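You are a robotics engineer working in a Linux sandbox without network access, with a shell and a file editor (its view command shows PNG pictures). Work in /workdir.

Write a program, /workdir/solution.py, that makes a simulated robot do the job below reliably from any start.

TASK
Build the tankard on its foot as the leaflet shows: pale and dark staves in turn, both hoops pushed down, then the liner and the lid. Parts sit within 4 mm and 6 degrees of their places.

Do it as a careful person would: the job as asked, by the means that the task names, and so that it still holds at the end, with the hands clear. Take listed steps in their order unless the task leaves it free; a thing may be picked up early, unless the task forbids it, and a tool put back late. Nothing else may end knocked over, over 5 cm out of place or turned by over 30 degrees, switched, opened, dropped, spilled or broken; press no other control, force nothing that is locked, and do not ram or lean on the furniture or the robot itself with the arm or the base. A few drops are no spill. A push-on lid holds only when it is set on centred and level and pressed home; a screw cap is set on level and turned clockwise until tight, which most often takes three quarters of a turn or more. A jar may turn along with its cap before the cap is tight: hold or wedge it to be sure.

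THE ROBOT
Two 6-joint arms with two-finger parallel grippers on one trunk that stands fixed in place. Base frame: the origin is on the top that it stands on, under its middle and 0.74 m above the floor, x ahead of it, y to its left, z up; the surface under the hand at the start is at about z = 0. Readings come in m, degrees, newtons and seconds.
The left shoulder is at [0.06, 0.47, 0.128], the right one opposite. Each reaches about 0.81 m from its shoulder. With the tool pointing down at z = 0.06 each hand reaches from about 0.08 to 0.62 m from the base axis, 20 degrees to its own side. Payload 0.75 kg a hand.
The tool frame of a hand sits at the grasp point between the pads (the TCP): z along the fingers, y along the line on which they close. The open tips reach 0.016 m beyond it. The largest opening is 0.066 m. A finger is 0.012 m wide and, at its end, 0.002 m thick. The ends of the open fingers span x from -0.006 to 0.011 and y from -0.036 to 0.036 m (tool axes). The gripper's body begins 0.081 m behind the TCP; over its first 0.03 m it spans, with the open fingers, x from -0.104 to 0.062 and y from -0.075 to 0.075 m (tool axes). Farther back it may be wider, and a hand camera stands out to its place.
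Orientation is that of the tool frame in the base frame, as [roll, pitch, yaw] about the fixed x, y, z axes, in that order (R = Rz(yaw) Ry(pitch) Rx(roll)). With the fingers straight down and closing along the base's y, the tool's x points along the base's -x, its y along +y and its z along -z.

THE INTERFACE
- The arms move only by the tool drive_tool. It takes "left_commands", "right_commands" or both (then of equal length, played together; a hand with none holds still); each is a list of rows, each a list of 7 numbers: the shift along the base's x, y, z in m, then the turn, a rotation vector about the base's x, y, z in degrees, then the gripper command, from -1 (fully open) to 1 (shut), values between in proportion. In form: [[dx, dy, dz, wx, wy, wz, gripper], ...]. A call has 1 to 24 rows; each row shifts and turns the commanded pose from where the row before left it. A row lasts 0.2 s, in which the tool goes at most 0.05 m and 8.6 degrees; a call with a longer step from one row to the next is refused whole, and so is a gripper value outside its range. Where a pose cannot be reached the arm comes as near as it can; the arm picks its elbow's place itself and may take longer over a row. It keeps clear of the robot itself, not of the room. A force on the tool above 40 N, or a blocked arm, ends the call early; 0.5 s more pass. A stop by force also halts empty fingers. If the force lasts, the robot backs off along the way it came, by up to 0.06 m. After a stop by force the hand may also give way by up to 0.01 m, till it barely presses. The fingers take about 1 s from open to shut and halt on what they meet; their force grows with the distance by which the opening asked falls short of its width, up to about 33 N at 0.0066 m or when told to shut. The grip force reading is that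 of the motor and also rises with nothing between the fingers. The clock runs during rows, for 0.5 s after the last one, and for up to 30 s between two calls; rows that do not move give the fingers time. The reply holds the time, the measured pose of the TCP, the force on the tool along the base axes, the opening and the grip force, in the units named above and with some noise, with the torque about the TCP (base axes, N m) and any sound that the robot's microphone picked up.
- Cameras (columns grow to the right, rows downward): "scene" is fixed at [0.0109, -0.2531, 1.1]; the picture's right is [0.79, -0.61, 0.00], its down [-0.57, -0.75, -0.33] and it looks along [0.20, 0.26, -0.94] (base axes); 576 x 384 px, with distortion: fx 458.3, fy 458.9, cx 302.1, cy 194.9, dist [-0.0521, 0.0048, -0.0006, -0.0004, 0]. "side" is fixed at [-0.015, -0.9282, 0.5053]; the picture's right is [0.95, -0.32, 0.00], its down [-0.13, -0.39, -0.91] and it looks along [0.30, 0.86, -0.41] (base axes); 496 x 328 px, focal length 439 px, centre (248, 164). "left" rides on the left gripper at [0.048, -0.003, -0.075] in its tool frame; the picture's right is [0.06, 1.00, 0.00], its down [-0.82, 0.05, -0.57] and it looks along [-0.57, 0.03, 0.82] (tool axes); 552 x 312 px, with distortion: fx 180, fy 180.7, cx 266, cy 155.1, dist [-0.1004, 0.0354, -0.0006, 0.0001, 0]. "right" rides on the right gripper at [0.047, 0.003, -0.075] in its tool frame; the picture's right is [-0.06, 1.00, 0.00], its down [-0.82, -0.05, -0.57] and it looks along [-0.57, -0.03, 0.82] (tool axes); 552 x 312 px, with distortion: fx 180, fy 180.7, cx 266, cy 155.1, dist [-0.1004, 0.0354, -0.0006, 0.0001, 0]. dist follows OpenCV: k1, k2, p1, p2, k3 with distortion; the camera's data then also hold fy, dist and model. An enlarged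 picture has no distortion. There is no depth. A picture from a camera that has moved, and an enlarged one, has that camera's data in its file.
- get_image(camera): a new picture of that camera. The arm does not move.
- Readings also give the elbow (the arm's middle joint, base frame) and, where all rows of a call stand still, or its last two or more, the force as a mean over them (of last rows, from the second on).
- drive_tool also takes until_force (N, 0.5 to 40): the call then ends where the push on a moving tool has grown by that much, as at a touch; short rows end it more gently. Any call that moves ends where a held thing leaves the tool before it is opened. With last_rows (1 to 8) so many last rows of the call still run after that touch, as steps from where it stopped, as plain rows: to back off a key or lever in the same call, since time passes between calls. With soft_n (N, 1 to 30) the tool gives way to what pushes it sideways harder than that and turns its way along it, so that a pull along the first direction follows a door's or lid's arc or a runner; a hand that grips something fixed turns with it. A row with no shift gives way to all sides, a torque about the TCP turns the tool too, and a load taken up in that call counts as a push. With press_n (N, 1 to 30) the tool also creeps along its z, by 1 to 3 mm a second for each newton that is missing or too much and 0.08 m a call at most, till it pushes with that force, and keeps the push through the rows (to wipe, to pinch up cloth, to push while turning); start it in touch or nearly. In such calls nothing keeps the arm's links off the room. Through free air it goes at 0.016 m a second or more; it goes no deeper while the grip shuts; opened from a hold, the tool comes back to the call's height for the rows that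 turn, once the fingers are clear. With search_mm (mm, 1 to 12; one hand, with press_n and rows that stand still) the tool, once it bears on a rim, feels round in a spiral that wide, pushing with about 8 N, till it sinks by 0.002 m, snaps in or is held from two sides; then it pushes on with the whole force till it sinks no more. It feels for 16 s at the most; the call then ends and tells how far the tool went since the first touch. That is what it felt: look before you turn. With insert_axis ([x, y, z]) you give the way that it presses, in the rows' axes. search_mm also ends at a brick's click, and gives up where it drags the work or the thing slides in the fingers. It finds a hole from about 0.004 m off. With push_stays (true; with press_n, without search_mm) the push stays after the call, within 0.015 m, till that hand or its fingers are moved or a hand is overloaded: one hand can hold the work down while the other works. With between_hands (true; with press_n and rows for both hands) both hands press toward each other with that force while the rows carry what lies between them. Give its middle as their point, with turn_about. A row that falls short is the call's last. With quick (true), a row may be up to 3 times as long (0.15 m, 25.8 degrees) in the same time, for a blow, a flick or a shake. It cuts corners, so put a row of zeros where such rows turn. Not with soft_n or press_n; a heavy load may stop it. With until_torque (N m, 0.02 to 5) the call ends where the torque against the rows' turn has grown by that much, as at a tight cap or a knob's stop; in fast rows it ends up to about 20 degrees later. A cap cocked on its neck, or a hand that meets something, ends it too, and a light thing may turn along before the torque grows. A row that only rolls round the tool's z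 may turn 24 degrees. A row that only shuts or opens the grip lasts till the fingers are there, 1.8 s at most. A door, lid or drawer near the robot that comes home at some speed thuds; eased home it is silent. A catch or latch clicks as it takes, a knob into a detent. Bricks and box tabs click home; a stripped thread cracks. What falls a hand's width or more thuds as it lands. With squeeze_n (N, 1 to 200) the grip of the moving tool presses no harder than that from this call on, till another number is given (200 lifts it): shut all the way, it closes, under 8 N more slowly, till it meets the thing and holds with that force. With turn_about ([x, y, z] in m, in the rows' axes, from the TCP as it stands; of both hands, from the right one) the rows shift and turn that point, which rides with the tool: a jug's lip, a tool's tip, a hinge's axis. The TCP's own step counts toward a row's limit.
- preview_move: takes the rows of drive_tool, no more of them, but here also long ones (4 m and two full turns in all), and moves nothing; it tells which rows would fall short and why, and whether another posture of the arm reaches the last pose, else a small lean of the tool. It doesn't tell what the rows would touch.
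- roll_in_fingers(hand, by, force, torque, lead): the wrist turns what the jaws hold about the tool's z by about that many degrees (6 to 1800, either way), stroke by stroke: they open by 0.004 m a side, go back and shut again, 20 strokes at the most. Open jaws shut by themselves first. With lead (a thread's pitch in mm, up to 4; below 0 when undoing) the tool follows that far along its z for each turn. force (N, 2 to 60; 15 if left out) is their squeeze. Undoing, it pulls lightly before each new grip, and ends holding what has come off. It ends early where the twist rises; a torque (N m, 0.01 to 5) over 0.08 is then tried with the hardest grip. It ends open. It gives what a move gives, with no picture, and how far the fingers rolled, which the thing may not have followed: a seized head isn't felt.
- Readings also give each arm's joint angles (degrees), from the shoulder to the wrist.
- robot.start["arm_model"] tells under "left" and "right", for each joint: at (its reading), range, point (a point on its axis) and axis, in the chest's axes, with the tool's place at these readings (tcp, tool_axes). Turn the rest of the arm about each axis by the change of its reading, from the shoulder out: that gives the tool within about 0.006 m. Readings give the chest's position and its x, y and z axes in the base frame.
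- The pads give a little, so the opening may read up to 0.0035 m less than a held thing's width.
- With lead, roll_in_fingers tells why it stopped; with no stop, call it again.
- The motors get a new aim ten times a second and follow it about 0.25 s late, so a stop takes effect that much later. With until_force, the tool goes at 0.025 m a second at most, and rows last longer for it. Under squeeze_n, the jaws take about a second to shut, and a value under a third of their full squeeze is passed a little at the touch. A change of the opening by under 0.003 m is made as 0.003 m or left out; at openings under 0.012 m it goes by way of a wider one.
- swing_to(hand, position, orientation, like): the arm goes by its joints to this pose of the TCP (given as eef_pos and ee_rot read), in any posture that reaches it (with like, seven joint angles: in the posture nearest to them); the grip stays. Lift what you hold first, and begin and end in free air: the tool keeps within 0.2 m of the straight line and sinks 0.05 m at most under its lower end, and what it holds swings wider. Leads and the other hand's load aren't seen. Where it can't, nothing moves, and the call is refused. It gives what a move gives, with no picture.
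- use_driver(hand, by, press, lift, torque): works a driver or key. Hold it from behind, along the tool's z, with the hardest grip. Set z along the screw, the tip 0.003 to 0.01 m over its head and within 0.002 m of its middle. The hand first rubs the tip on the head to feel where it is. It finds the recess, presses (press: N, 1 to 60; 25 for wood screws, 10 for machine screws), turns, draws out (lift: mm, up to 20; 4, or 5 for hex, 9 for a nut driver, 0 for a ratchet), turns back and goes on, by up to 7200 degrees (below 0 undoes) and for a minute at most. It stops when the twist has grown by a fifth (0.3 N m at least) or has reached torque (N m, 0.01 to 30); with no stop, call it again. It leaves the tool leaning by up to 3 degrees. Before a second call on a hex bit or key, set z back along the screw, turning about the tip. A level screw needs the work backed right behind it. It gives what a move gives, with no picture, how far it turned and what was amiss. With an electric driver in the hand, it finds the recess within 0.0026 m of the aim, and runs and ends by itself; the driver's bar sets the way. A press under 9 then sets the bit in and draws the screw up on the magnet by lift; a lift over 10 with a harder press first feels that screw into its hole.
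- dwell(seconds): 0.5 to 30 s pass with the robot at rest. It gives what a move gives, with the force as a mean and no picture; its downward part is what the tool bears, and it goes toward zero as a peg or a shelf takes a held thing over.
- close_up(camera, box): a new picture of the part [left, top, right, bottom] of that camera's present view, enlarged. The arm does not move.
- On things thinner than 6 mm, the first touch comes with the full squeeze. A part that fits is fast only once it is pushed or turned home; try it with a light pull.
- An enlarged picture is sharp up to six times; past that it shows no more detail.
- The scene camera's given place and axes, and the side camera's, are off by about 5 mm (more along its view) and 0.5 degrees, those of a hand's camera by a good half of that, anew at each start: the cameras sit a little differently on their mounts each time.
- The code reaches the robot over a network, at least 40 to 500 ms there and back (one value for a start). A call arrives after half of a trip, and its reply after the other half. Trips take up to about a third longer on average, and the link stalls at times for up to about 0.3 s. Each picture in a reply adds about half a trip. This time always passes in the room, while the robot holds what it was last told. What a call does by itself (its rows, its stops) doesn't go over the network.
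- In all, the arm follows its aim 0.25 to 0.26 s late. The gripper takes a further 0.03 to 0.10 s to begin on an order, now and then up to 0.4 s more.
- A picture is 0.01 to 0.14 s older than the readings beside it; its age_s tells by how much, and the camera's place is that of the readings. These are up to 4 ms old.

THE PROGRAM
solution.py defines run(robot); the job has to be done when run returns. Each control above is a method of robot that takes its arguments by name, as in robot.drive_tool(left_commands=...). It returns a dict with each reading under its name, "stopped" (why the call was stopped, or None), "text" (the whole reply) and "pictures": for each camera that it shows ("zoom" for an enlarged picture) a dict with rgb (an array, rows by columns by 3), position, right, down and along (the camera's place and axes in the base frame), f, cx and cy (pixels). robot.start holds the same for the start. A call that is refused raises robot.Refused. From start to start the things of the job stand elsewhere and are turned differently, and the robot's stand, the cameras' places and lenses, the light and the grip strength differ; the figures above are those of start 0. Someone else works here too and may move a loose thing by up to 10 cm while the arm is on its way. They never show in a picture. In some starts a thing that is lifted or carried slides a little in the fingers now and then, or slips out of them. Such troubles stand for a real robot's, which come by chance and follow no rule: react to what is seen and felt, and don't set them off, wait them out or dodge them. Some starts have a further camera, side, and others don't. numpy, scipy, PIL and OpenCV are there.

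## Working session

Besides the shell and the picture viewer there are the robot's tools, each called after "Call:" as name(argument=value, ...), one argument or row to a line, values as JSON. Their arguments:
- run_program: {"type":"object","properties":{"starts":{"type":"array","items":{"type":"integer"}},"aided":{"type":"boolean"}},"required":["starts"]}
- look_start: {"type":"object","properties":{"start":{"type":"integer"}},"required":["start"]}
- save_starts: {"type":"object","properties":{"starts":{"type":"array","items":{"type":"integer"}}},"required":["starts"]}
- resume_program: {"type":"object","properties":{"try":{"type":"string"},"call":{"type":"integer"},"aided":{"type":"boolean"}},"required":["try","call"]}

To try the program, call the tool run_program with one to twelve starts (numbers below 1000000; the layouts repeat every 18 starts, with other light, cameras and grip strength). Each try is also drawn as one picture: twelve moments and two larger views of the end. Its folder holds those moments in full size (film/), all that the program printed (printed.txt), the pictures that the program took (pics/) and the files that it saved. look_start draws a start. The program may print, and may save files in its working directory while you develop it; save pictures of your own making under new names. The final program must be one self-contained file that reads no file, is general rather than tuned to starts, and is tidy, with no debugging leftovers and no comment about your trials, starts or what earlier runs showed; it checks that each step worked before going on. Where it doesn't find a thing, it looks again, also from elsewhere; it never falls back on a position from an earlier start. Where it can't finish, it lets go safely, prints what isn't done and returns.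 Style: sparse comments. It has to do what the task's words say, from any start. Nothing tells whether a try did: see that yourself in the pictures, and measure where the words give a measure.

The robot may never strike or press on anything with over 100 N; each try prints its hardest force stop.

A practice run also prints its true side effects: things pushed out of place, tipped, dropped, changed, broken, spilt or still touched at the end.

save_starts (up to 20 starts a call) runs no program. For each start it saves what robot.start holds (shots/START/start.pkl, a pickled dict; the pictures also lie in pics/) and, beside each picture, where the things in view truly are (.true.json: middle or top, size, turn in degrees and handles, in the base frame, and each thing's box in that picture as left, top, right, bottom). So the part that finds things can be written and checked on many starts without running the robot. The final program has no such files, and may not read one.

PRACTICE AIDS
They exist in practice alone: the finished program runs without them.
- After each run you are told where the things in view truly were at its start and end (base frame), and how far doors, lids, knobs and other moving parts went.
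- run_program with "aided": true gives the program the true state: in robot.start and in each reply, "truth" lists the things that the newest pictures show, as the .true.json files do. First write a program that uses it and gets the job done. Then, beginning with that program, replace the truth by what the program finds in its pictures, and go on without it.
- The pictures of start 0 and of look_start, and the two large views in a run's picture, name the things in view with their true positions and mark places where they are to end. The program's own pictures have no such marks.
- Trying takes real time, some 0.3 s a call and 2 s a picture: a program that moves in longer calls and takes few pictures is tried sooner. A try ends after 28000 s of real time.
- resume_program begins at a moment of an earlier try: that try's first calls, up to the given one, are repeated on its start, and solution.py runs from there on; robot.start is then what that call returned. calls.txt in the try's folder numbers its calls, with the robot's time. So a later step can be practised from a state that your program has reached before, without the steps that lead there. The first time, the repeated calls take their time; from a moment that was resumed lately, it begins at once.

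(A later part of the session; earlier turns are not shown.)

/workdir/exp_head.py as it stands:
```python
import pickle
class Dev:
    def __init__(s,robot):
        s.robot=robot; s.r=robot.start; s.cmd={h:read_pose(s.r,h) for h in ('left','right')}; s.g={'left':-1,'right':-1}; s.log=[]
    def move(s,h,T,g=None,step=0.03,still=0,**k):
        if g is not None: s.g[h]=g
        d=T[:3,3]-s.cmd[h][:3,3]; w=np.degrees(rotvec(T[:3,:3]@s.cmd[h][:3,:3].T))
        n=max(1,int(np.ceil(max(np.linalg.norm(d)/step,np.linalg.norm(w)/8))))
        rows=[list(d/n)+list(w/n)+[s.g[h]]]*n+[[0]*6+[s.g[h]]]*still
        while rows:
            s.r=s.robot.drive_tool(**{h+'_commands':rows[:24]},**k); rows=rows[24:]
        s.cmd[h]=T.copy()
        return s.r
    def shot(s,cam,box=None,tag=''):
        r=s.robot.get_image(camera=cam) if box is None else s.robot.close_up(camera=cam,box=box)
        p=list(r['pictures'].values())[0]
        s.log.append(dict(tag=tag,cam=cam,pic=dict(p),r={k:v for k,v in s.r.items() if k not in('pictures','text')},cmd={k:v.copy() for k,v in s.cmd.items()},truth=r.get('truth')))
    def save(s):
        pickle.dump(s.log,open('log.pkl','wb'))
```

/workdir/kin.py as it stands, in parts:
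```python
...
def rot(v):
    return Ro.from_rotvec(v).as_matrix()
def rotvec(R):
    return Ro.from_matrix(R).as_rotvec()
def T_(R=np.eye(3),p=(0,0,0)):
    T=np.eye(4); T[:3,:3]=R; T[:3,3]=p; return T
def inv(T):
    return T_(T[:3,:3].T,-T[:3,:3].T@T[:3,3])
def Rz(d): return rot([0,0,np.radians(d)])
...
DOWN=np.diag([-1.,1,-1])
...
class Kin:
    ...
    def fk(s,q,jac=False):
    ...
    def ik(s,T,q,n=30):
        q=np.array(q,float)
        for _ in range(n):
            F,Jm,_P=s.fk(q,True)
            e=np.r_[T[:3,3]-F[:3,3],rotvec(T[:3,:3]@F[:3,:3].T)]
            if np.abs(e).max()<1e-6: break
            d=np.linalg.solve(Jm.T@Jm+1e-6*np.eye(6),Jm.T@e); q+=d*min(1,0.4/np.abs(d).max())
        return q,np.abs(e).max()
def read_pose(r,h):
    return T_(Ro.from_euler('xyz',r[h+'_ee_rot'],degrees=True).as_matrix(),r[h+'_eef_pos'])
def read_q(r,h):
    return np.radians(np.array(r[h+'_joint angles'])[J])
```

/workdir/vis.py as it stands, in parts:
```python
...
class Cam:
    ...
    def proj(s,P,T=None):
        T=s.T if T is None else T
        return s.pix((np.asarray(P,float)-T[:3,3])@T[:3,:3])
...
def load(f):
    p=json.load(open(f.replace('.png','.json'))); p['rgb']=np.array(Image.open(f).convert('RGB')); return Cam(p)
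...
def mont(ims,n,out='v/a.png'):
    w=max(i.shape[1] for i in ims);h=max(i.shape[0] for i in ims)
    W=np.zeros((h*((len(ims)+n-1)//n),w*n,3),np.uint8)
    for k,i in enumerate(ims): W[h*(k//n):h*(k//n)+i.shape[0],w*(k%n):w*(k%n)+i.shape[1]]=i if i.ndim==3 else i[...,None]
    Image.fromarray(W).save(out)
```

View /workdir/v/a.png

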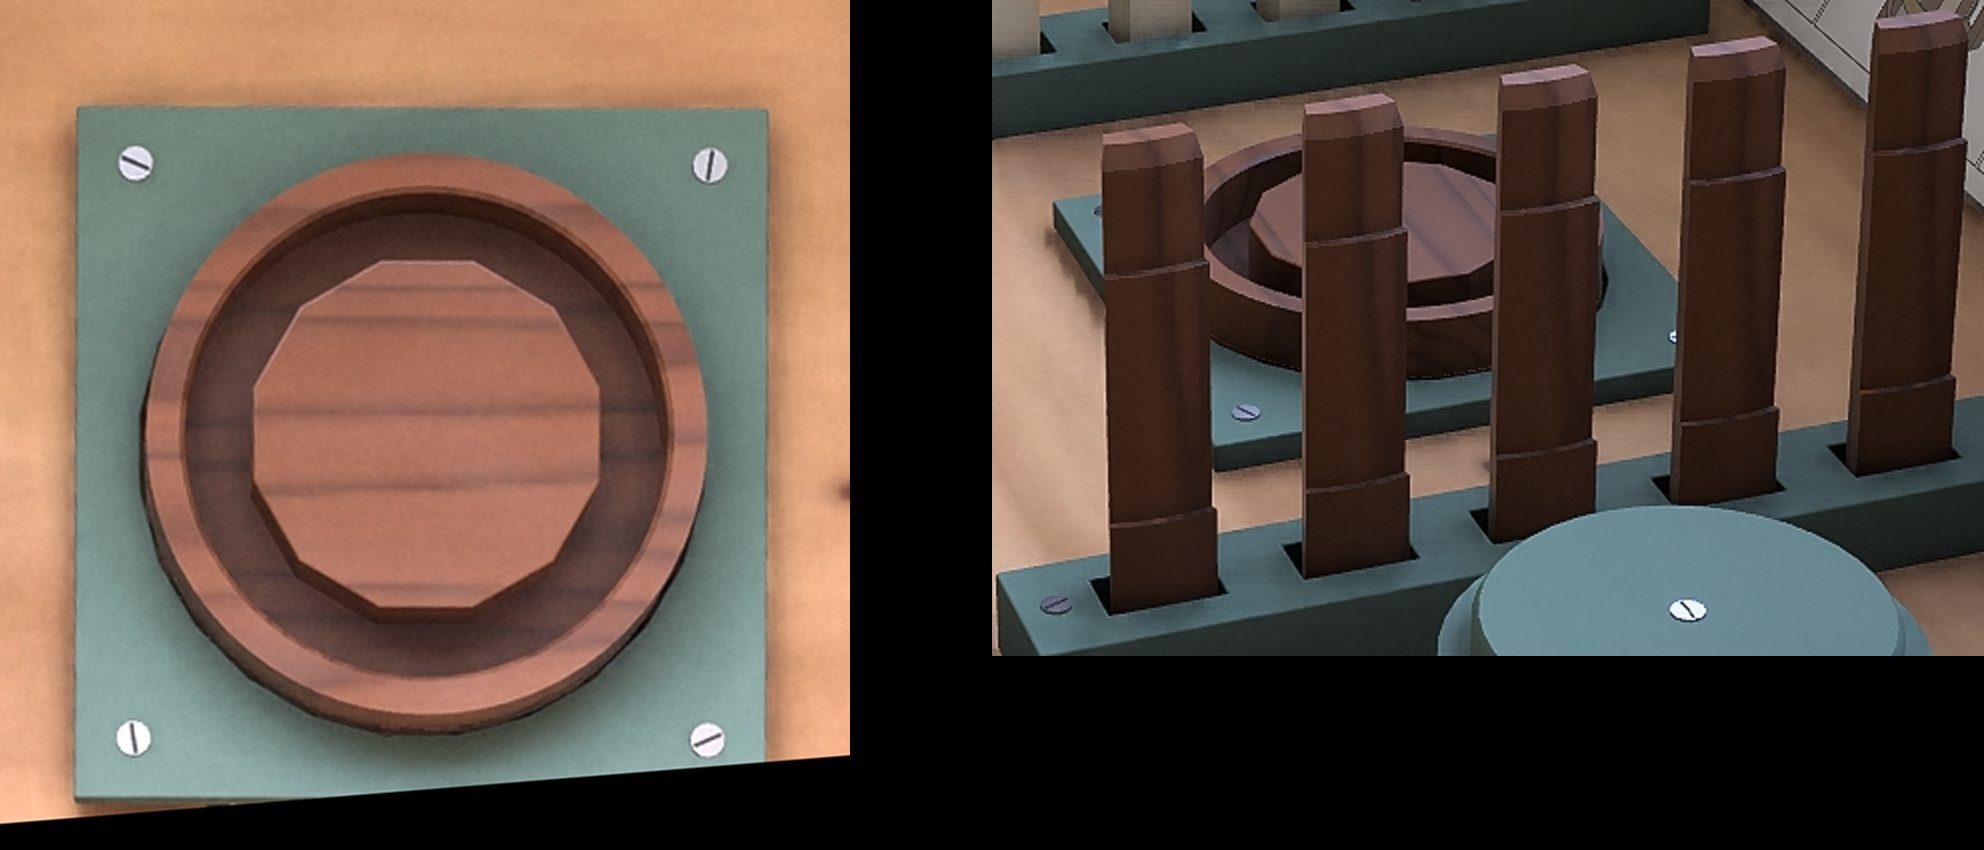

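```bash
cd /workdir; cat > ba.py <<'EOF'
from vis import *
from scipy.optimize import least_squares
from scipy.ndimage import gaussian_filter1d
np.set_printoptions(precision=4,suppress=True,linewidth=200)
def seg(a,b,n):
    a=np.array(a,float);b=np.array(b,float);t=(np.arange(n)+.5)/n
    return a+(b-a)*t[:,None],np.tile((b-a)/np.linalg.norm(b-a),(n,1))
def box_sil(c,hx,hy,z,eye,step=0.004):
    out=[]
    C=[(-hx,-hy),(hx,-hy),(hx,hy),(-hx,hy)]
    for i in range(4):
        a=np.array(C[i])+c;b=np.array(C[(i+1)%4])+c; d=b-a; n=np.array([d[1],-d[0]])
        zz=0 if n@(eye[:2]-a)>0 else z
        P,t=seg([*a,zz],[*b,zz],[16,16,16,16][i] if hx==hy else [60,6,60,6][i]); out.append((P,t))
    return np.vstack([o[0] for o in out]),np.vstack([o[1] for o in out])
def circle(r,z,n=48):
    a=np.arange(n)*2*np.pi/n
    return np.c_[r*np.cos(a),r*np.sin(a),0*a+z],np.c_[-np.sin(a),np.cos(a),0*a]
def dodec(ap,z):
    o=[]
    for k in range(12):
        R=Rz(30*k); o.append(seg(R@[ap,-.007,z],R@[ap,.007,z],4))
    return np.vstack([x[0] for x in o]),np.vstack([x[1] for x in o])
G0=dict(a=.0695,zp=.010,ry=.145,rw=.015,rl=.145,zr=.022,ro=.056,zf=.024,ri=.049,ap=.0345,zb=.024)
def model(G,eye):
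    M=[]
    M.append((*box_sil(np.zeros(2),G['a'],G['a'],G['zp'],eye),'g',-1))
    for s in (1,-1): M.append((*box_sil(np.array([0,s*G['ry']]),G['rl'],G['rw'],G['zr'],eye),'g',-1))
    P,t=circle(G['ro'],G['zf']); far=((P[:,:2]*(eye[:2]-P[:,:2])).sum(1)<-0.0002); M.append((P,t,'g',1*far))
    P,t=circle(G['ri'],G['zf']); M.append((P,t,'l',1))
    P,t=dodec(G['ap'],G['zb']); M.append((P,t,'l',-1))
    return M
def search(img,uv,n,rng,pol):
    s=np.arange(-rng-2,rng+2.01,.5); t=np.c_[-n[:,1],n[:,0]]; pr=0
    for o in (-1,0,1):
        q=(uv[:,None]+s[None,:,None]*n[:,None]+o*t[:,None]).astype(np.float32)
        pr=pr+cv2.remap(img,q[...,0],q[...,1],cv2.INTER_LINEAR,borderMode=cv2.BORDER_REPLICATE)/3
    g=gaussian_filter1d(pr,1.4,axis=1,order=1)*2*np.reshape(pol,(-1,1))
    k=(g*np.exp(-.5*(s/rng/1.2)**2))[:,4:-4].argmax(1)+4; i=np.arange(len(k))
    a,b,c=g[i,k-1],g[i,k],g[i,k+1]; ok=(b>=a)&(b>=c)&(b>5)
    return s[k]+.5*np.clip(.5*(a-c)/np.minimum(a-2*b+c,-1e-6),-1,1),ok
def measure(c,T,G,rng):
    im=c.rgb.astype(np.float32); ch={'g':im[...,1]-im[...,0],'l':im[...,0]}; U=[];N=[];K=[];I=[]
    for j,(P,t,cn,pol) in enumerate(model(G,T[:3,3])):
        uv=c.proj(P,T); d=c.proj(P+1e-4*t,T)-uv; d/=np.linalg.norm(d,axis=1)[:,None]+1e-12; n=np.c_[-d[:,1],d[:,0]]
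        o,ok=search(ch[cn],uv,n,rng,pol*np.ones(len(P)))
        h,w=im.shape[:2]; ok&=(uv[:,0]>3)&(uv[:,0]<w-4)&(uv[:,1]>3)&(uv[:,1]<h-4)&(((P-T[:3,3])@T[:3,2])>.03)
        U.append(uv+o[:,None]*n);N.append(n);K.append(ok);I.append(np.full(len(P),j))
    return np.vstack(U),np.vstack(N),np.concatenate(K),np.concatenate(I)
def pts(G,eye): return np.vstack([m[0] for m in model(G,eye)])
def upd(T,x): return T_(rot(x[3:])@T[:3,:3],T[:3,3]+x[:3])
def fit(c,T,G,rngs):
    for rng in rngs:
        U,N,K,I=measure(c,T,G,rng); P=pts(G,T[:3,3])
        f=lambda x:((c.proj(P[K],upd(T,x))-U[K])*N[K]).sum(1)
        T=upd(T,least_squares(f,np.zeros(6),loss='cauchy',f_scale=max(.3,rng/6),x_scale=1e-2).x)
    return T
def draw(c,T,G,k=2):
    im=cv2.resize(c.rgb,None,fx=k,fy=k,interpolation=cv2.INTER_CUBIC)
    for u in c.proj(pts(G,T[:3,3]),T): 
        if np.abs(u).max()<3000: cv2.circle(im,tuple(np.round((u+.5)*k-.5).astype(int).tolist()),1,(255,255,0),-1)
    return im
if __name__=='__main__':
    L=pickle.load(open('runs/005_start16/log.pkl','rb'))[:28]; c0=np.array([.275,-.04,0]); G=dict(G0)
    cams=[Cam(l['pic']) for l in L]; Ts=[]
    for c in cams[::2]:
        T=c.T.copy();T[:3,3]-=c0; Ts.append(fit(c,T,G,[20,20,14,10,6,4,3]))
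    views=[(c,i//2) for i,c in enumerate(cams)]
    for f,cc in (('runs/003_start8/pics/009_zoom.png',[.375,.01,0]),('runs/002_start0/pics/010_zoom.png',[.325,-.04,0])):
        c=load(f);T=c.T.copy();T[:3,3]-=cc
        Ts.append(fit(c,T,G,[40,30,20,10,6,4])); views.append((c,len(Ts)-1))
    keys=[k for k in G if k!='ry']
    for rng in (5,4,3,3):
        Ms=[measure(c,Ts[i],G,rng*(1 if c.f<200 else 1.5)) for c,i in views]
        def f(x):
            g=dict(G); g.update({k:G[k]+x[j] for j,k in enumerate(keys)}); r=[]
            for (c,i),(U,N,K,I) in zip(views,Ms):
                r.append(((c.proj(pts(g,Ts[i][:3,3])[K],upd(Ts[i],x[len(keys)+6*i:][:6]))-U[K])*N[K]).sum(1))
            return np.concatenate(r)
        s=least_squares(f,np.zeros(len(keys)+6*len(Ts)),loss='cauchy',f_scale=.3,x_scale=1e-2,max_nfev=8)
        G.update({k:G[k]+s.x[j] for j,k in enumerate(keys)}); Ts=[upd(T,s.x[len(keys)+6*i:][:6]) for i,T in enumerate(Ts)]
        print({k:round(float(v)*1e3,2) for k,v in G.items()},np.median(np.abs(s.fun)))
    for i in range(14):
        c=cams[2*i]; Tr=read_pose(L[2*i]['r'],'right'); X=inv(Tr)@c.T; Tt=Ts[i]@inv(X); Tt[:3,3]+=c0
        print(L[2*i]['tag'],'dp',np.round((Tt[:3,3]-Tr[:3,3])*1e3,1),'dR base',np.round(np.degrees(rotvec(Tt[:3,:3]@Tr[:3,:3].T)),2),'tool',np.round(np.degrees(rotvec(Tr[:3,:3].T@Tt[:3,:3])),2),np.round((Tt[:3,3]-Tr[:3,3])@Tr[:3,:3]*1e3,1),L[2*i]['r']['right_joint angles'])
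    mont([draw(views[j][0],Ts[views[j][1]],G) for j in (0,13)],2)
    pickle.dump((G,Ts),open('ba.pkl','wb'))
EOF
time python3 ba.py
```

```text
{'a': 70.18, 'zp': 8.16, 'ry': 145.0, 'rw': 15.96, 'rl': 143.72, 'zr': 22.56, 'ro': 56.39, 'zf': 23.28, 'ri': 48.6, 'ap': 34.74, 'zb': 23.63} 0.2039973513157192
{'a': 69.88, 'zp': 6.66, 'ry': 145.0, 'rw': 18.05, 'rl': 139.87, 'zr': 18.24, 'ro': 55.94, 'zf': 22.77, 'ri': 48.16, 'ap': 34.39, 'zb': 23.44} 0.11580645288324432
{'a': 69.81, 'zp': 6.76, 'ry': 145.0, 'rw': 18.12, 'rl': 139.89, 'zr': 18.04, 'ro': 55.89, 'zf': 22.85, 'ri': 48.12, 'ap': 34.35, 'zb': 23.55} 0.1025937071090275
{'a': 69.83, 'zp': 6.71, 'ry': 145.0, 'rw': 18.12, 'rl': 139.9, 'zr': 18.05, 'ro': 55.91, 'zf': 22.79, 'ri': 48.13, 'ap': 34.36, 'zb': 23.51} 0.10092790394943649
0 0 dp [ 3.4 -0.   3.6] dR base [ 1.59  2.1  -2.  ] tool [-1.58  2.09  2.02] [-3.4  0.  -3.5] [62.4, 20.2, 0.0, 74.6, -0.1, 84.8, 62.4]
0 0 dp [ 3.3 -0.3  3.7] dR base [ 1.57  2.06 -2.15] tool [-1.56  2.05  2.17] [-3.3 -0.3 -3.6] [62.4, 20.5, 0.0, 77.8, -0.1, 81.2, 62.4]
30 0 dp [3.1 0.5 3.6] dR base [ 1.47  2.11 -1.99] tool [-2.32  1.1   1.99] [-3.  -1.1 -3.6] [61.4, 22.0, 0.0, 72.5, 0.3, 85.5, 31.7]
60 0 dp [3.  0.7 4.1] dR base [ 1.31  2.07 -1.91] tool [-2.46 -0.11  1.9 ] [-2.1 -2.2 -4.1] [60.9, 24.2, 0.0, 69.0, 0.8, 87.0, 1.1]
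90 0 dp [2.3 0.6 3.9] dR base [ 1.17  1.88 -1.87] tool [-1.89 -1.2   1.85] [-0.6 -2.3 -4. ] [60.9, 26.8, 0.0, 65.0, 1.0, 88.8, -28.8]
135 0 dp [2.  0.5 3.8] dR base [ 1.02  1.71 -1.81] tool [-0.5  -1.98  1.76] [ 1.  -1.7 -3.9] [62.4, 30.2, 0.0, 59.5, 0.8, 92.0, -72.1]
90 20 dp [3.2 0.4 1.8] dR base [ 1.22  1.54 -1.22] tool [-1.85 -1.25  0.6 ] [ 0.2 -3.2 -1.9] [64.4, 46.2, 0.0, 31.3, -8.4, 120.9, -29.0]
45 20 dp [4.4 0.7 3.7] dR base [ 1.26  1.61 -1.56] tool [-2.47  0.24  0.69] [-2.  -2.6 -4.7] [59.1, 42.9, 0.0, 40.7, 6.1, 117.6, 15.9]
0 20 dp [5.3 0.5 5.5] dR base [ 1.42  1.74 -1.98] tool [-2.02  1.78  1.32] [-3.   0.4 -7.1] [55.6, 30.2, 0.0, 62.3, 16.4, 100.2, 56.6]
0 -20 dp [ 2.  -1.5  1.2] dR base [ 1.66  2.3  -1.86] tool [-0.98  2.34  2.26] [-2.3 -1.5 -0.5] [70.5, 16.5, 0.0, 81.5, -19.3, 77.3, 73.3]
-45 0 dp [ 2.6 -0.8  3.4] dR base [ 1.61  1.89 -2.05] tool [0.2  2.48 2.04] [-2.5  1.3 -3.4] [64.9, 20.3, 0.0, 75.0, -0.9, 84.9, 109.4]
-90 0 dp [ 2.5 -1.3  3.6] dR base [ 1.56  1.75 -1.89] tool [1.81 1.54 1.85] [-1.4  2.5 -3.6] [66.1, 23.3, 0.0, 70.5, -1.1, 87.5, 156.1]
-45 0 dp [ 3.  -1.   3.4] dR base [ 1.63  1.88 -2.03] tool [0.23 2.53 1.96] [-2.9  1.3 -3.4] [64.7, 22.1, 0.0, 72.8, -0.8, 86.8, 109.7]
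0 0 dp [ 3.2 -0.2  3.7] dR base [ 1.55  2.03 -2.08] tool [-1.57  2.07  2.03] [-3.1 -0.3 -3.7] [62.6, 21.8, 0.0, 75.0, -0.1, 84.2, 62.5]
real	1m5.694s
user	1m10.328s
sys	0m0.277s
```

View /workdir/v/a.png

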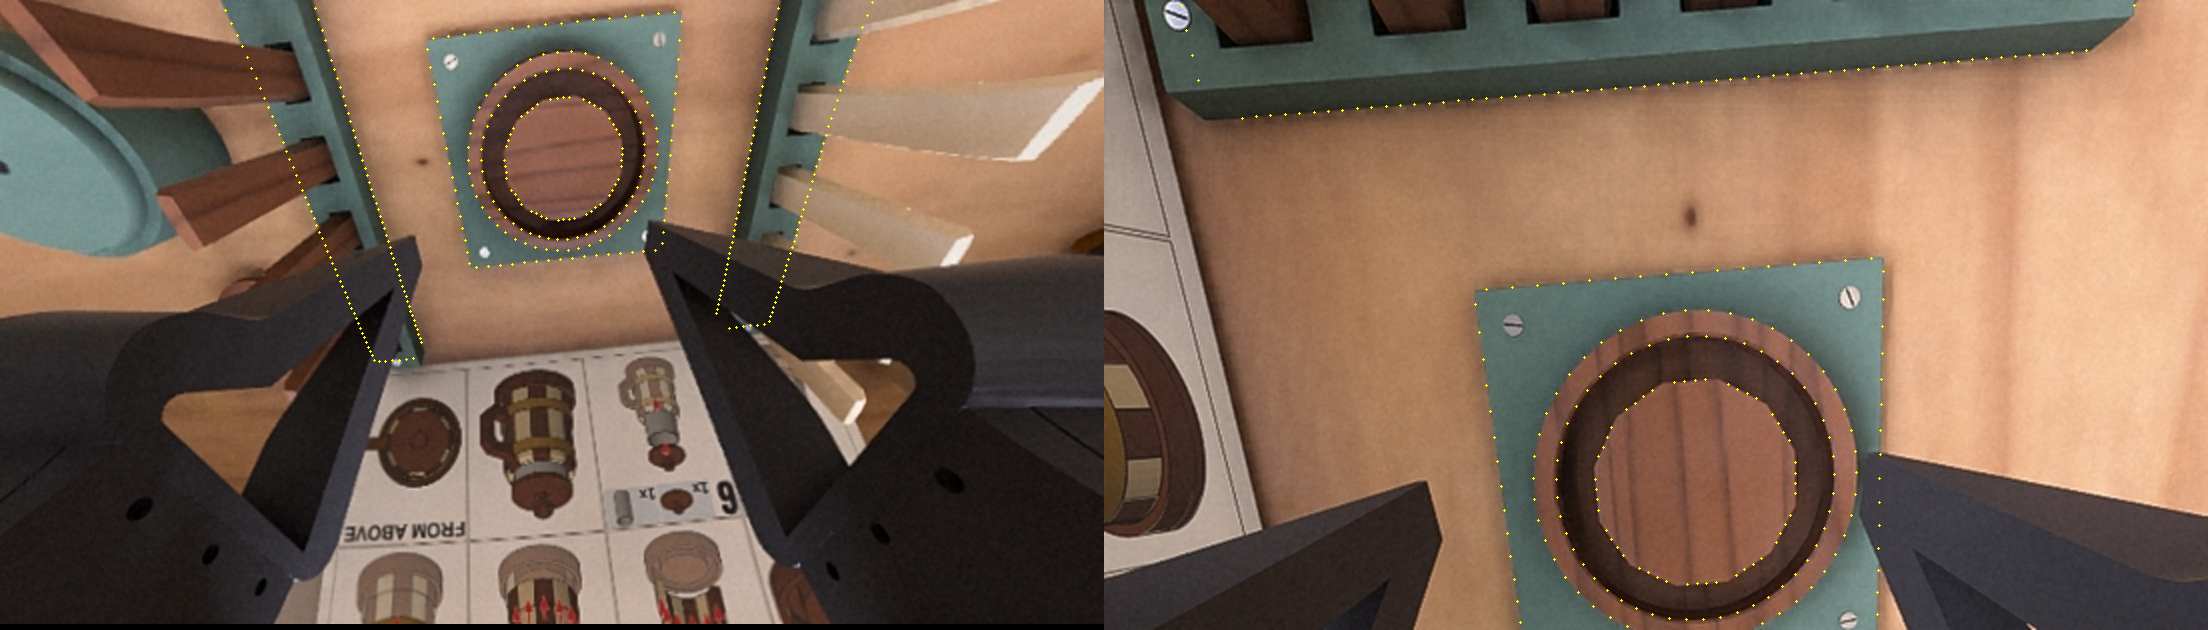

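```bash
cd /workdir; cat > cal0.py <<'EOF'
from vis import *
from scipy.optimize import least_squares
np.set_printoptions(precision=2,suppress=True,linewidth=200)
G,Ts=pickle.load(open('ba.pkl','rb')); L=pickle.load(open('runs/005_start16/log.pkl','rb'))[:28:2]
st=pickle.load(open('shots/16/start.pkl','rb')); k=Kin(st,'right'); c0=np.array([.275,-.04,0])
Q=[k.ik(read_pose(l['r'],'right'),read_q(l['r'],'right'))[0] for l in L]
Qc=[k.ik(l['cmd']['right'],read_q(l['r'],'right'))[0] for l in L]
for i,(q,qc,l) in enumerate(zip(Q,Qc,L)): print('ik-read',np.degrees(q-read_q(l['r'],'right')),'cmd-q',np.degrees(qc-q),'moved',np.degrees(q-Q[i-1]))
X=inv(read_pose(L[0]['r'],'right'))@Cam(L[0]['pic']).T
def tau(q):
    T,Jm,P=k.fk(q,True); A=Jm[3:].T; t=np.zeros(6)
    for p,m,n in (((P[1]+P[2])/2,.8,2),((P[2]+P[4])/2,.7,3),(P[4]*.55+T[:3,3]*.45,.8,5)):
        for j in range(n): t[j]+=np.cross(p-P[j],[0,0,-9.81*m])@A[j]
    return t
def se(x): return T_(rot(x[3:]),x[:3])
for name,pr in (('off',[.1]*6+[1e-6]*6+[1e-6]*6+[1e-6]*6),('off+mount',[.1]*6+[1e-6]*6+[.003]*3+[.005]*3+[1e-6]*6),('off+mount+grav',[.1]*6+[.01]*6+[.003]*3+[.005]*3+[1e-6]*6),('off+mount+base',[.1]*6+[1e-6]*6+[.003]*3+[.005]*3+[.01]*3+[.02]*3),('all',[.1]*6+[.01]*6+[.003]*3+[.005]*3+[.01]*3+[.02]*3)):
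    pr=np.array(pr)
    def res(x):
        r=[]
        for q,T in zip(Q,Ts):
            C=se(x[18:24])@k.fk(q+x[:6]+x[6:12]*tau(q))@se(x[12:18])@X
            r.append(np.r_[(C[:3,3]-c0-T[:3,3])*1e3,np.degrees(rotvec(C[:3,:3]@T[:3,:3].T))*4])
        return np.array(r)
    s=least_squares(lambda y:np.r_[res(y*pr).ravel()/.3,y],np.zeros(24)); x=s.x*pr
    print(name,'rms',res(x).std(0),'off',np.degrees(x[:6]),'grav',np.degrees(x[6:12]),'mount',x[12:15]*1e3,np.degrees(x[15:18]),'base',x[18:21]*1e3,np.degrees(x[21:]))
ims=[]
for h in ('left','right'):
  for s in range(0,18,2):
    ims.append(cv2.resize(pickle.load(open(f'shots/{s}/start.pkl','rb'))['pictures'][h]['rgb'][100:160,180:360],None,fx=3,fy=3,interpolation=cv2.INTER_CUBIC))
mont(ims,3)
EOF
python3 cal0.py
```

```text
ik-read [-0.03 -0.04  0.01  0.01  0.04 -0.07] cmd-q [-0.05  1.08 -0.8   0.13  0.13 -0.06] moved [-0.22 -1.69 -0.45  0.11  0.62 -0.24]
ik-read [-0.01 -0.    0.02  0.06  0.01 -0.06] cmd-q [-0.07  1.24 -0.94  0.08  0.19 -0.08] moved [ 0.02  0.34  3.21  0.05 -3.64  0.02]
ik-read [ 0.01 -0.01  0.02 -0.05  0.   -0.06] cmd-q [-0.01  0.76 -1.07 -0.22  0.33 -0.29] moved [ -0.98   1.49  -5.3    0.29   4.29 -30.7 ]
ik-read [-0.01  0.08 -0.04  0.01  0.09 -0.01] cmd-q [ 0.17  0.65 -0.96 -0.81  0.03 -0.09] moved [ -0.52   2.29  -3.57   0.56   1.59 -30.55]
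ik-read [-0.02  0.03 -0.05  0.03  0.03 -0.  ] cmd-q [ 0.47  0.4  -0.68 -1.05 -0.3   0.1 ] moved [ -0.01   2.55  -4.01   0.22   1.74 -29.89]
ik-read [-0.01 -0.11  0.13 -0.03 -0.19 -0.05] cmd-q [ 0.33 -0.53  0.79 -0.81 -1.79 -0.18] moved [  1.51   3.26  -5.32  -0.26   2.98 -43.35]
ik-read [-0.05 -0.13  0.23  0.   -0.18  0.03] cmd-q [ 0.41  0.33 -0.6  -1.38 -0.16  0.02] moved [  1.96  15.98 -28.1   -9.17  28.91  43.18]
ik-read [ 0.03 -0.01  0.02  0.02 -0.05  0.04] cmd-q [-0.   -1.11 -1.24 -0.68  0.57 -0.11] moved [-5.21 -3.17  9.19 14.52 -3.18 44.92]
ik-read [-0.06 -0.    0.01  0.   -0.01  0.05] cmd-q [-0.18 -0.97 -0.93  0.27  0.47  0.14] moved [ -3.6  -12.7   21.59  10.28 -17.35  40.7 ]
ik-read [-0.01  0.08 -0.11 -0.09  0.07  0.03] cmd-q [-0.18 -1.11 -0.43  0.16 -0.05  0.15] moved [ 14.95 -13.62  19.08 -35.79 -22.83  16.68]
ik-read [-0.03  0.02  0.02  0.09  0.05 -0.01] cmd-q [-0.66  0.67 -0.83  0.85 -0.14 -0.23] moved [-5.62  3.74 -6.38 18.58  7.58 36.06]
ik-read [-0.02  0.03 -0.02 -0.03  0.   -0.01] cmd-q [-0.48 -0.14  0.28  1.15 -1.49 -0.54] moved [ 1.21  3.01 -4.53 -0.32  2.56 46.7 ]
ik-read [-0.01  0.04  0.03 -0.04 -0.09  0.01] cmd-q [-0.47 -1.31 -0.31  0.88 -0.08 -0.55] moved [ -1.39  -1.18   2.34   0.29  -0.79 -46.37]
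ik-read [-0.    0.05  0.06 -0.1   0.03  0.06] cmd-q [-0.27 -0.61 -1.25  0.24  0.75 -0.29] moved [ -2.09  -0.3    2.24   0.64  -2.49 -47.15]
off rms [1.33 1.96 0.47 1.17 0.79 0.41] off [-1.23 -0.11 -0.54  2.32  0.21  0.56] grav [-0.  0. -0.  0.  0. -0.] mount [-0. -0. -0.] [-0.  0. -0.] base [0. 0. 0.] [-0.  0.  0.]
off+mount rms [0.23 0.15 0.18 0.29 0.32 0.18] off [-1.07 -0.33  0.28  2.14 -0.44  0.69] grav [-0. -0.  0.  0.  0.  0.] mount [-2.02  0.32 -2.51] [-0.15  0.36  0.  ] base [ 0. -0. -0.] [0. 0. 0.]
off+mount+grav rms [0.2  0.16 0.18 0.2  0.23 0.19] off [-1.08 -0.6  -1.19  2.13 -0.33  0.69] grav [0.   0.04 0.41 0.61 0.18 0.  ] mount [-2.01  0.35 -1.99] [-0.15  0.37  0.  ] base [ 0. -0. -0.] [0. 0. 0.]
off+mount+base rms [0.17 0.12 0.17 0.25 0.21 0.14] off [-0.85 -0.65  0.    2.41 -0.4   1.02] grav [-0. -0.  0.  0.  0. -0.] mount [-1.91  0.35 -3.1 ] [-0.18  0.35  0.  ] base [ 1.96 -4.29 -5.03] [-0.62  0.03  0.12]
all rms [0.17 0.12 0.17 0.15 0.18 0.14] off [-0.81 -0.29 -1.25  2.35 -0.42  1.05] grav [ 0.   -0.    0.35  0.24  0.22  0.  ] mount [-1.91  0.35 -2.66] [-0.19  0.37  0.  ] base [ 1.92 -4.24 -2.29] [-0.4  -0.02  0.12]
```

View /workdir/v/a.png

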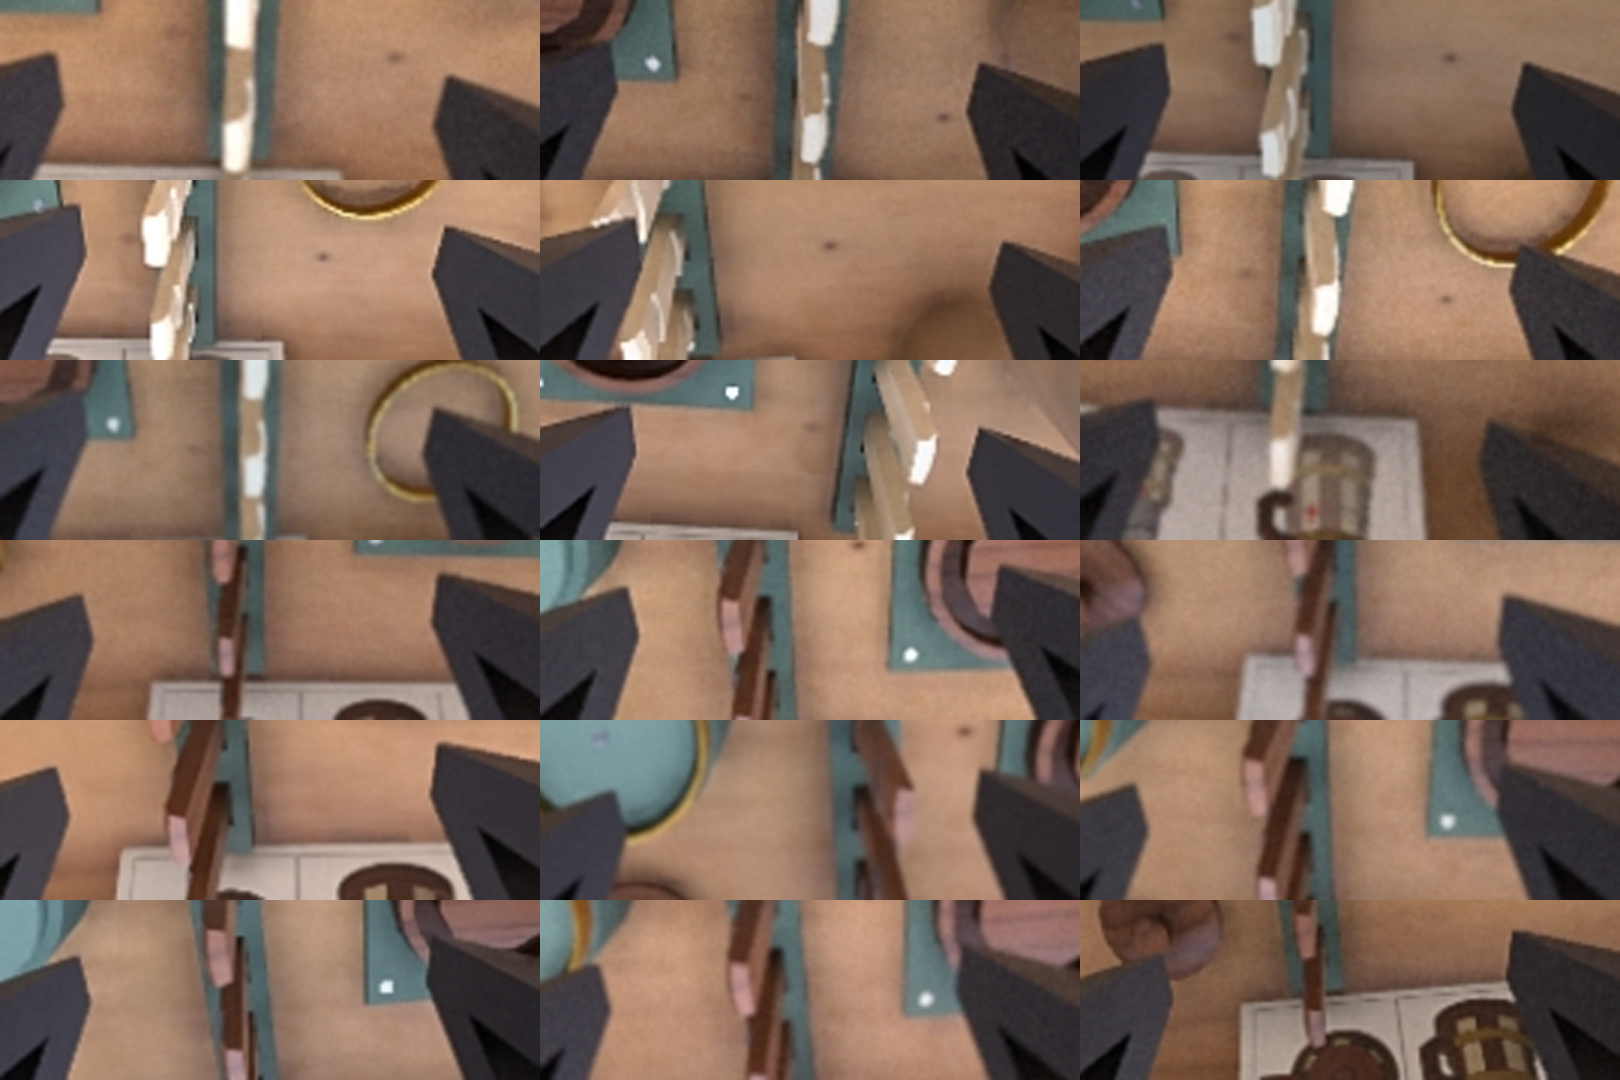

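```bash
cd /workdir
cat kin.py exp_head.py > solution.py; cat >> solution.py <<'EOF'
def run(robot):
    D=Dev(robot); out=[]; rng=np.random.default_rng(0)
    print(robot.preview_move(left_commands=[[0,0,0,0,0,0,-1]])['text'])
    print(robot.preview_move(left_commands=[[0.5,0,0,0,0,0,-1]])['text'])
    K={h:Kin(robot.start,h) for h in ('left','right')}; Q={}
    for h,y in (('left',0.2),('right',-0.22)):
        T=T_(DOWN,[0.3,y,0.24])
        D.r=r=robot.swing_to(hand=h,position=list(T[:3,3]),orientation=[180,0,180]); D.cmd[h]=T
        print(r['t'],r[h+'_eef_pos'],r[h+'_ee_rot'])
        D.shot(h,box=[170,70,362,178],tag='tips')
        Q[h]=K[h].ik(T,read_q(r,h))[0]
    Q0={h:Q[h].copy() for h in Q}
    for i in range(40):
        rows={}
        for h in Q:
            Q[h]=Q0[h]+np.radians(rng.uniform(-1,1,6)*(3 if i<20 else 1.2))
            if i%10==9: Q0[h]=Q0[h]+np.radians([3,4,-6,5*(1 if h=='left' else -1),6,-15])
            T=K[h].fk(Q[h]); d=T[:3,3]-D.cmd[h][:3,3]; w=np.degrees(rotvec(T[:3,:3]@D.cmd[h][:3,:3].T)); D.cmd[h]=T
            rows[h+'_commands']=[list(d/4)+list(w/4)+[-1]]*4
        r=robot.drive_tool(**rows); r2=robot.drive_tool(left_commands=[[0]*6+[-1]])
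        out.append((dict(Q),{k:v for k,v in r.items() if k!='pictures'},{k:v for k,v in r2.items() if k!='pictures'}))
    pickle.dump((out,robot.start['arm_model']),open('fric.pkl','wb')); D.save()
EOF
```

```text
(no output)
```

Call:
run_program(
  starts=[1,16],
)

```text
start 1: the program ran to its end; ended at 112 s after 86 calls; force stops 0; side effects: none; picture: runs/006_start1/film.png
truly, at the start (base frame, m): pale stave middle [0.262, 0.155, 0.067], turned -180.0 degrees; pale stave middle [0.307, 0.155, 0.067], turned -180.0 degrees; pale stave middle [0.352, 0.155, 0.067], turned -180.0 degrees; pale stave middle [0.397, 0.155, 0.067], turned -180.0 degrees; pale stave middle [0.442, 0.155, 0.067], turned -180.0 degrees; pale stave middle [0.487, 0.155, 0.067], turned -180.0 degrees; dark stave middle [0.263, -0.134, 0.067], turned 0.0 degrees; dark stave middle [0.308, -0.134, 0.067], turned 0.0 degrees; dark stave middle [0.353, -0.134, 0.067], turned 0.0 degrees; dark stave middle [0.398, -0.134, 0.067], turned 0.0 degrees; dark stave middle [0.443, -0.134, 0.067], turned 0.0 degrees; dark stave middle [0.488, -0.134, 0.067], turned 0.0 degrees; plain hoop middle [0.223, 0.038, 0.008], turned -59.0 degrees; handle hoop middle [0.248, -0.372, 0.016], turned 132.0 degrees; steel liner middle [0.41, 0.252, 0.064], turned -153.0 degrees; tankard lid middle [0.452, -0.326, 0.022], turned -80.0 degrees
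truly, at the end (base frame, m): pale stave middle [0.262, 0.155, 0.067], turned -180.0 degrees; pale stave middle [0.307, 0.155, 0.067], turned -180.0 degrees; pale stave middle [0.352, 0.155, 0.067], turned -180.0 degrees; pale stave middle [0.397, 0.155, 0.067], turned -180.0 degrees; pale stave middle [0.442, 0.155, 0.067], turned -180.0 degrees; pale stave middle [0.487, 0.155, 0.067], turned -180.0 degrees; dark stave middle [0.263, -0.134, 0.067], turned 0.0 degrees; dark stave middle [0.308, -0.134, 0.067], turned 0.0 degrees; dark stave middle [0.353, -0.134, 0.067], turned 0.0 degrees; dark stave middle [0.398, -0.134, 0.067], turned 0.0 degrees; dark stave middle [0.443, -0.134, 0.067], turned 0.0 degrees; dark stave middle [0.488, -0.134, 0.067], turned 0.0 degrees; plain hoop middle [0.223, 0.038, 0.008], turned -59.0 degrees; handle hoop middle [0.248, -0.372, 0.016], turned 132.0 degrees; steel liner middle [0.41, 0.252, 0.064], turned -153.0 degrees; tankard lid middle [0.452, -0.326, 0.022], turned -80.0 degrees
every row is in reach
left hand would fall short: row 1 (row 1: the arm is stretched; short by 0.388 m and 0.0 degrees; no clear posture reaches the last pose from here)
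2.0 [0.3007, 0.1964, 0.2286] [178.4, -1.3, 179.9]
3.8 [0.3027, -0.215, 0.2304] [-178.9, -0.9, 179.9]

start 16: the program ran to its end; ended at 90 s after 86 calls; force stops 0; side effects: none; picture: runs/006_start16/film.png
truly, at the start (base frame, m): pale stave middle [0.162, 0.105, 0.067], turned -180.0 degrees; pale stave middle [0.207, 0.105, 0.067], turned -180.0 degrees; pale stave middle [0.252, 0.105, 0.067], turned -180.0 degrees; pale stave middle [0.297, 0.105, 0.067], turned -180.0 degrees; pale stave middle [0.342, 0.105, 0.067], turned -180.0 degrees; pale stave middle [0.387, 0.105, 0.067], turned -180.0 degrees; dark stave middle [0.163, -0.184, 0.067], turned 0.0 degrees; dark stave middle [0.208, -0.184, 0.067], turned 0.0 degrees; dark stave middle [0.253, -0.184, 0.067], turned 0.0 degrees; dark stave middle [0.298, -0.184, 0.067], turned 0.0 degrees; dark stave middle [0.343, -0.184, 0.067], turned 0.0 degrees; dark stave middle [0.388, -0.184, 0.067], turned 0.0 degrees; plain hoop middle [0.068, 0.288, 0.008], turned 36.0 degrees; handle hoop middle [0.018, -0.224, 0.016], turned -80.0 degrees; steel liner middle [0.457, 0.278, 0.064], turned 2.0 degrees; tankard lid middle [0.366, -0.281, 0.022], turned 99.0 degrees
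truly, at the end (base frame, m): pale stave middle [0.162, 0.105, 0.067], turned -180.0 degrees; pale stave middle [0.207, 0.105, 0.067], turned -180.0 degrees; pale stave middle [0.252, 0.105, 0.067], turned -180.0 degrees; pale stave middle [0.297, 0.105, 0.067], turned -180.0 degrees; pale stave middle [0.342, 0.105, 0.067], turned -180.0 degrees; pale stave middle [0.387, 0.105, 0.067], turned -180.0 degrees; dark stave middle [0.163, -0.184, 0.067], turned 0.0 degrees; dark stave middle [0.208, -0.184, 0.067], turned 0.0 degrees; dark stave middle [0.253, -0.184, 0.067], turned 0.0 degrees; dark stave middle [0.298, -0.184, 0.067], turned 0.0 degrees; dark stave middle [0.343, -0.184, 0.067], turned 0.0 degrees; dark stave middle [0.388, -0.184, 0.067], turned 0.0 degrees; plain hoop middle [0.068, 0.288, 0.008], turned 36.0 degrees; handle hoop middle [0.018, -0.224, 0.016], turned -80.0 degrees; steel liner middle [0.457, 0.278, 0.064], turned 2.0 degrees; tankard lid middle [0.366, -0.281, 0.022], turned 99.0 degrees
every row is in reach
left hand would fall short: row 1 (row 1: the arm is stretched; short by 0.381 m and 0.0 degrees; no clear posture reaches the last pose from here)
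1.4 [0.302, 0.1966, 0.2278] [178.5, -1.4, 179.9]
2.6 [0.3019, -0.2178, 0.23] [-178.8, -1.2, 179.7]
```

```bash
cd /workdir; cat > fr.py <<'EOF'
from vis import *
np.set_printoptions(precision=2,suppress=True,linewidth=200)
ims=[]
for run,s in (('006_start1',1),('006_start16',16)):
    out,am=pickle.load(open(f'runs/{run}/fric.pkl','rb')); st=pickle.load(open(f'shots/{s}/start.pkl','rb'))
    for h in ('left','right'):
        k=Kin(st,h); qc=np.degrees([o[0][h] for o in out]); q1=np.degrees([read_q(o[1],h) for o in out]); q2=np.degrees([read_q(o[2],h) for o in out])
        dq=np.diff(q2,axis=0); dc=np.diff(qc,axis=0); lag=(qc-q2)[1:]
        row=[]
        for j in range(6):
            im=np.full((250,300,3),255,np.uint8); cv2.line(im,(150,0),(150,250),(200,200,200)); 
            for y in (-1,-.5,0,.5,1): cv2.line(im,(0,int(125-y*80)),(300,int(125-y*80)),(200,200,200) if y else (0,0,0))
            for i in range(len(dq)): cv2.circle(im,(int(150+np.clip(dq[i,j],-4.8,4.8)*30),int(125-lag[i,j]*80)),2,(255-6*i,0,6*i),-1)
            im[:,0]=0; im[0]=0; ims.append(im)
        print(run,h,'+',np.array([lag[dq[:,j]>.25,j].mean() for j in range(6)]),np.array([lag[dq[:,j]>.25,j].std() for j in range(6)]),'-',np.array([lag[dq[:,j]<-.25,j].mean() for j in range(6)]),np.array([lag[dq[:,j]<-.25,j].std() for j in range(6)]),'creep',np.abs(q2-q1).mean(0))
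mont(ims,6)
L=pickle.load(open('runs/006_start1/log.pkl','rb'))
mont([cv2.resize(l['pic']['rgb'],None,fx=1.5,fy=1.5) for l in L],2,'v/b.png')
EOF
python3 fr.py
```

```text
006_start1 left + [ 0.24 -0.1  -0.07  0.08  0.45  0.37] [0.13 0.15 0.2  0.11 0.22 0.13] - [ 0.01 -1.89 -0.78 -0.16 -0.01 -0.01] [0.06 0.14 0.21 0.1  0.19 0.12] creep [0.03 0.03 0.06 0.06 0.02 0.02]
006_start1 right + [ 0.04 -0.4   0.28  0.15  0.15  0.18] [0.14 0.16 0.14 0.1  0.17 0.13] - [-0.2  -1.88 -0.4  -0.09 -0.27 -0.11] [0.13 0.08 0.21 0.1  0.13 0.14] creep [0.02 0.03 0.04 0.03 0.04 0.02]
006_start16 left + [ 0.25 -0.14 -0.05  0.07  0.41  0.32] [0.09 0.1  0.23 0.1  0.19 0.16] - [-0.01 -2.08 -0.76 -0.22  0.    0.05] [0.09 0.09 0.24 0.1  0.21 0.16] creep [0.02 0.03 0.05 0.02 0.04 0.02]
006_start16 right + [ 0.02 -0.39  0.2   0.15  0.15  0.15] [0.1  0.13 0.17 0.14 0.16 0.11] - [-0.23 -1.73 -0.49 -0.08 -0.28 -0.12] [0.12 0.15 0.16 0.1  0.2  0.17] creep [0.03 0.03 0.05 0.03 0.05 0.03]
```

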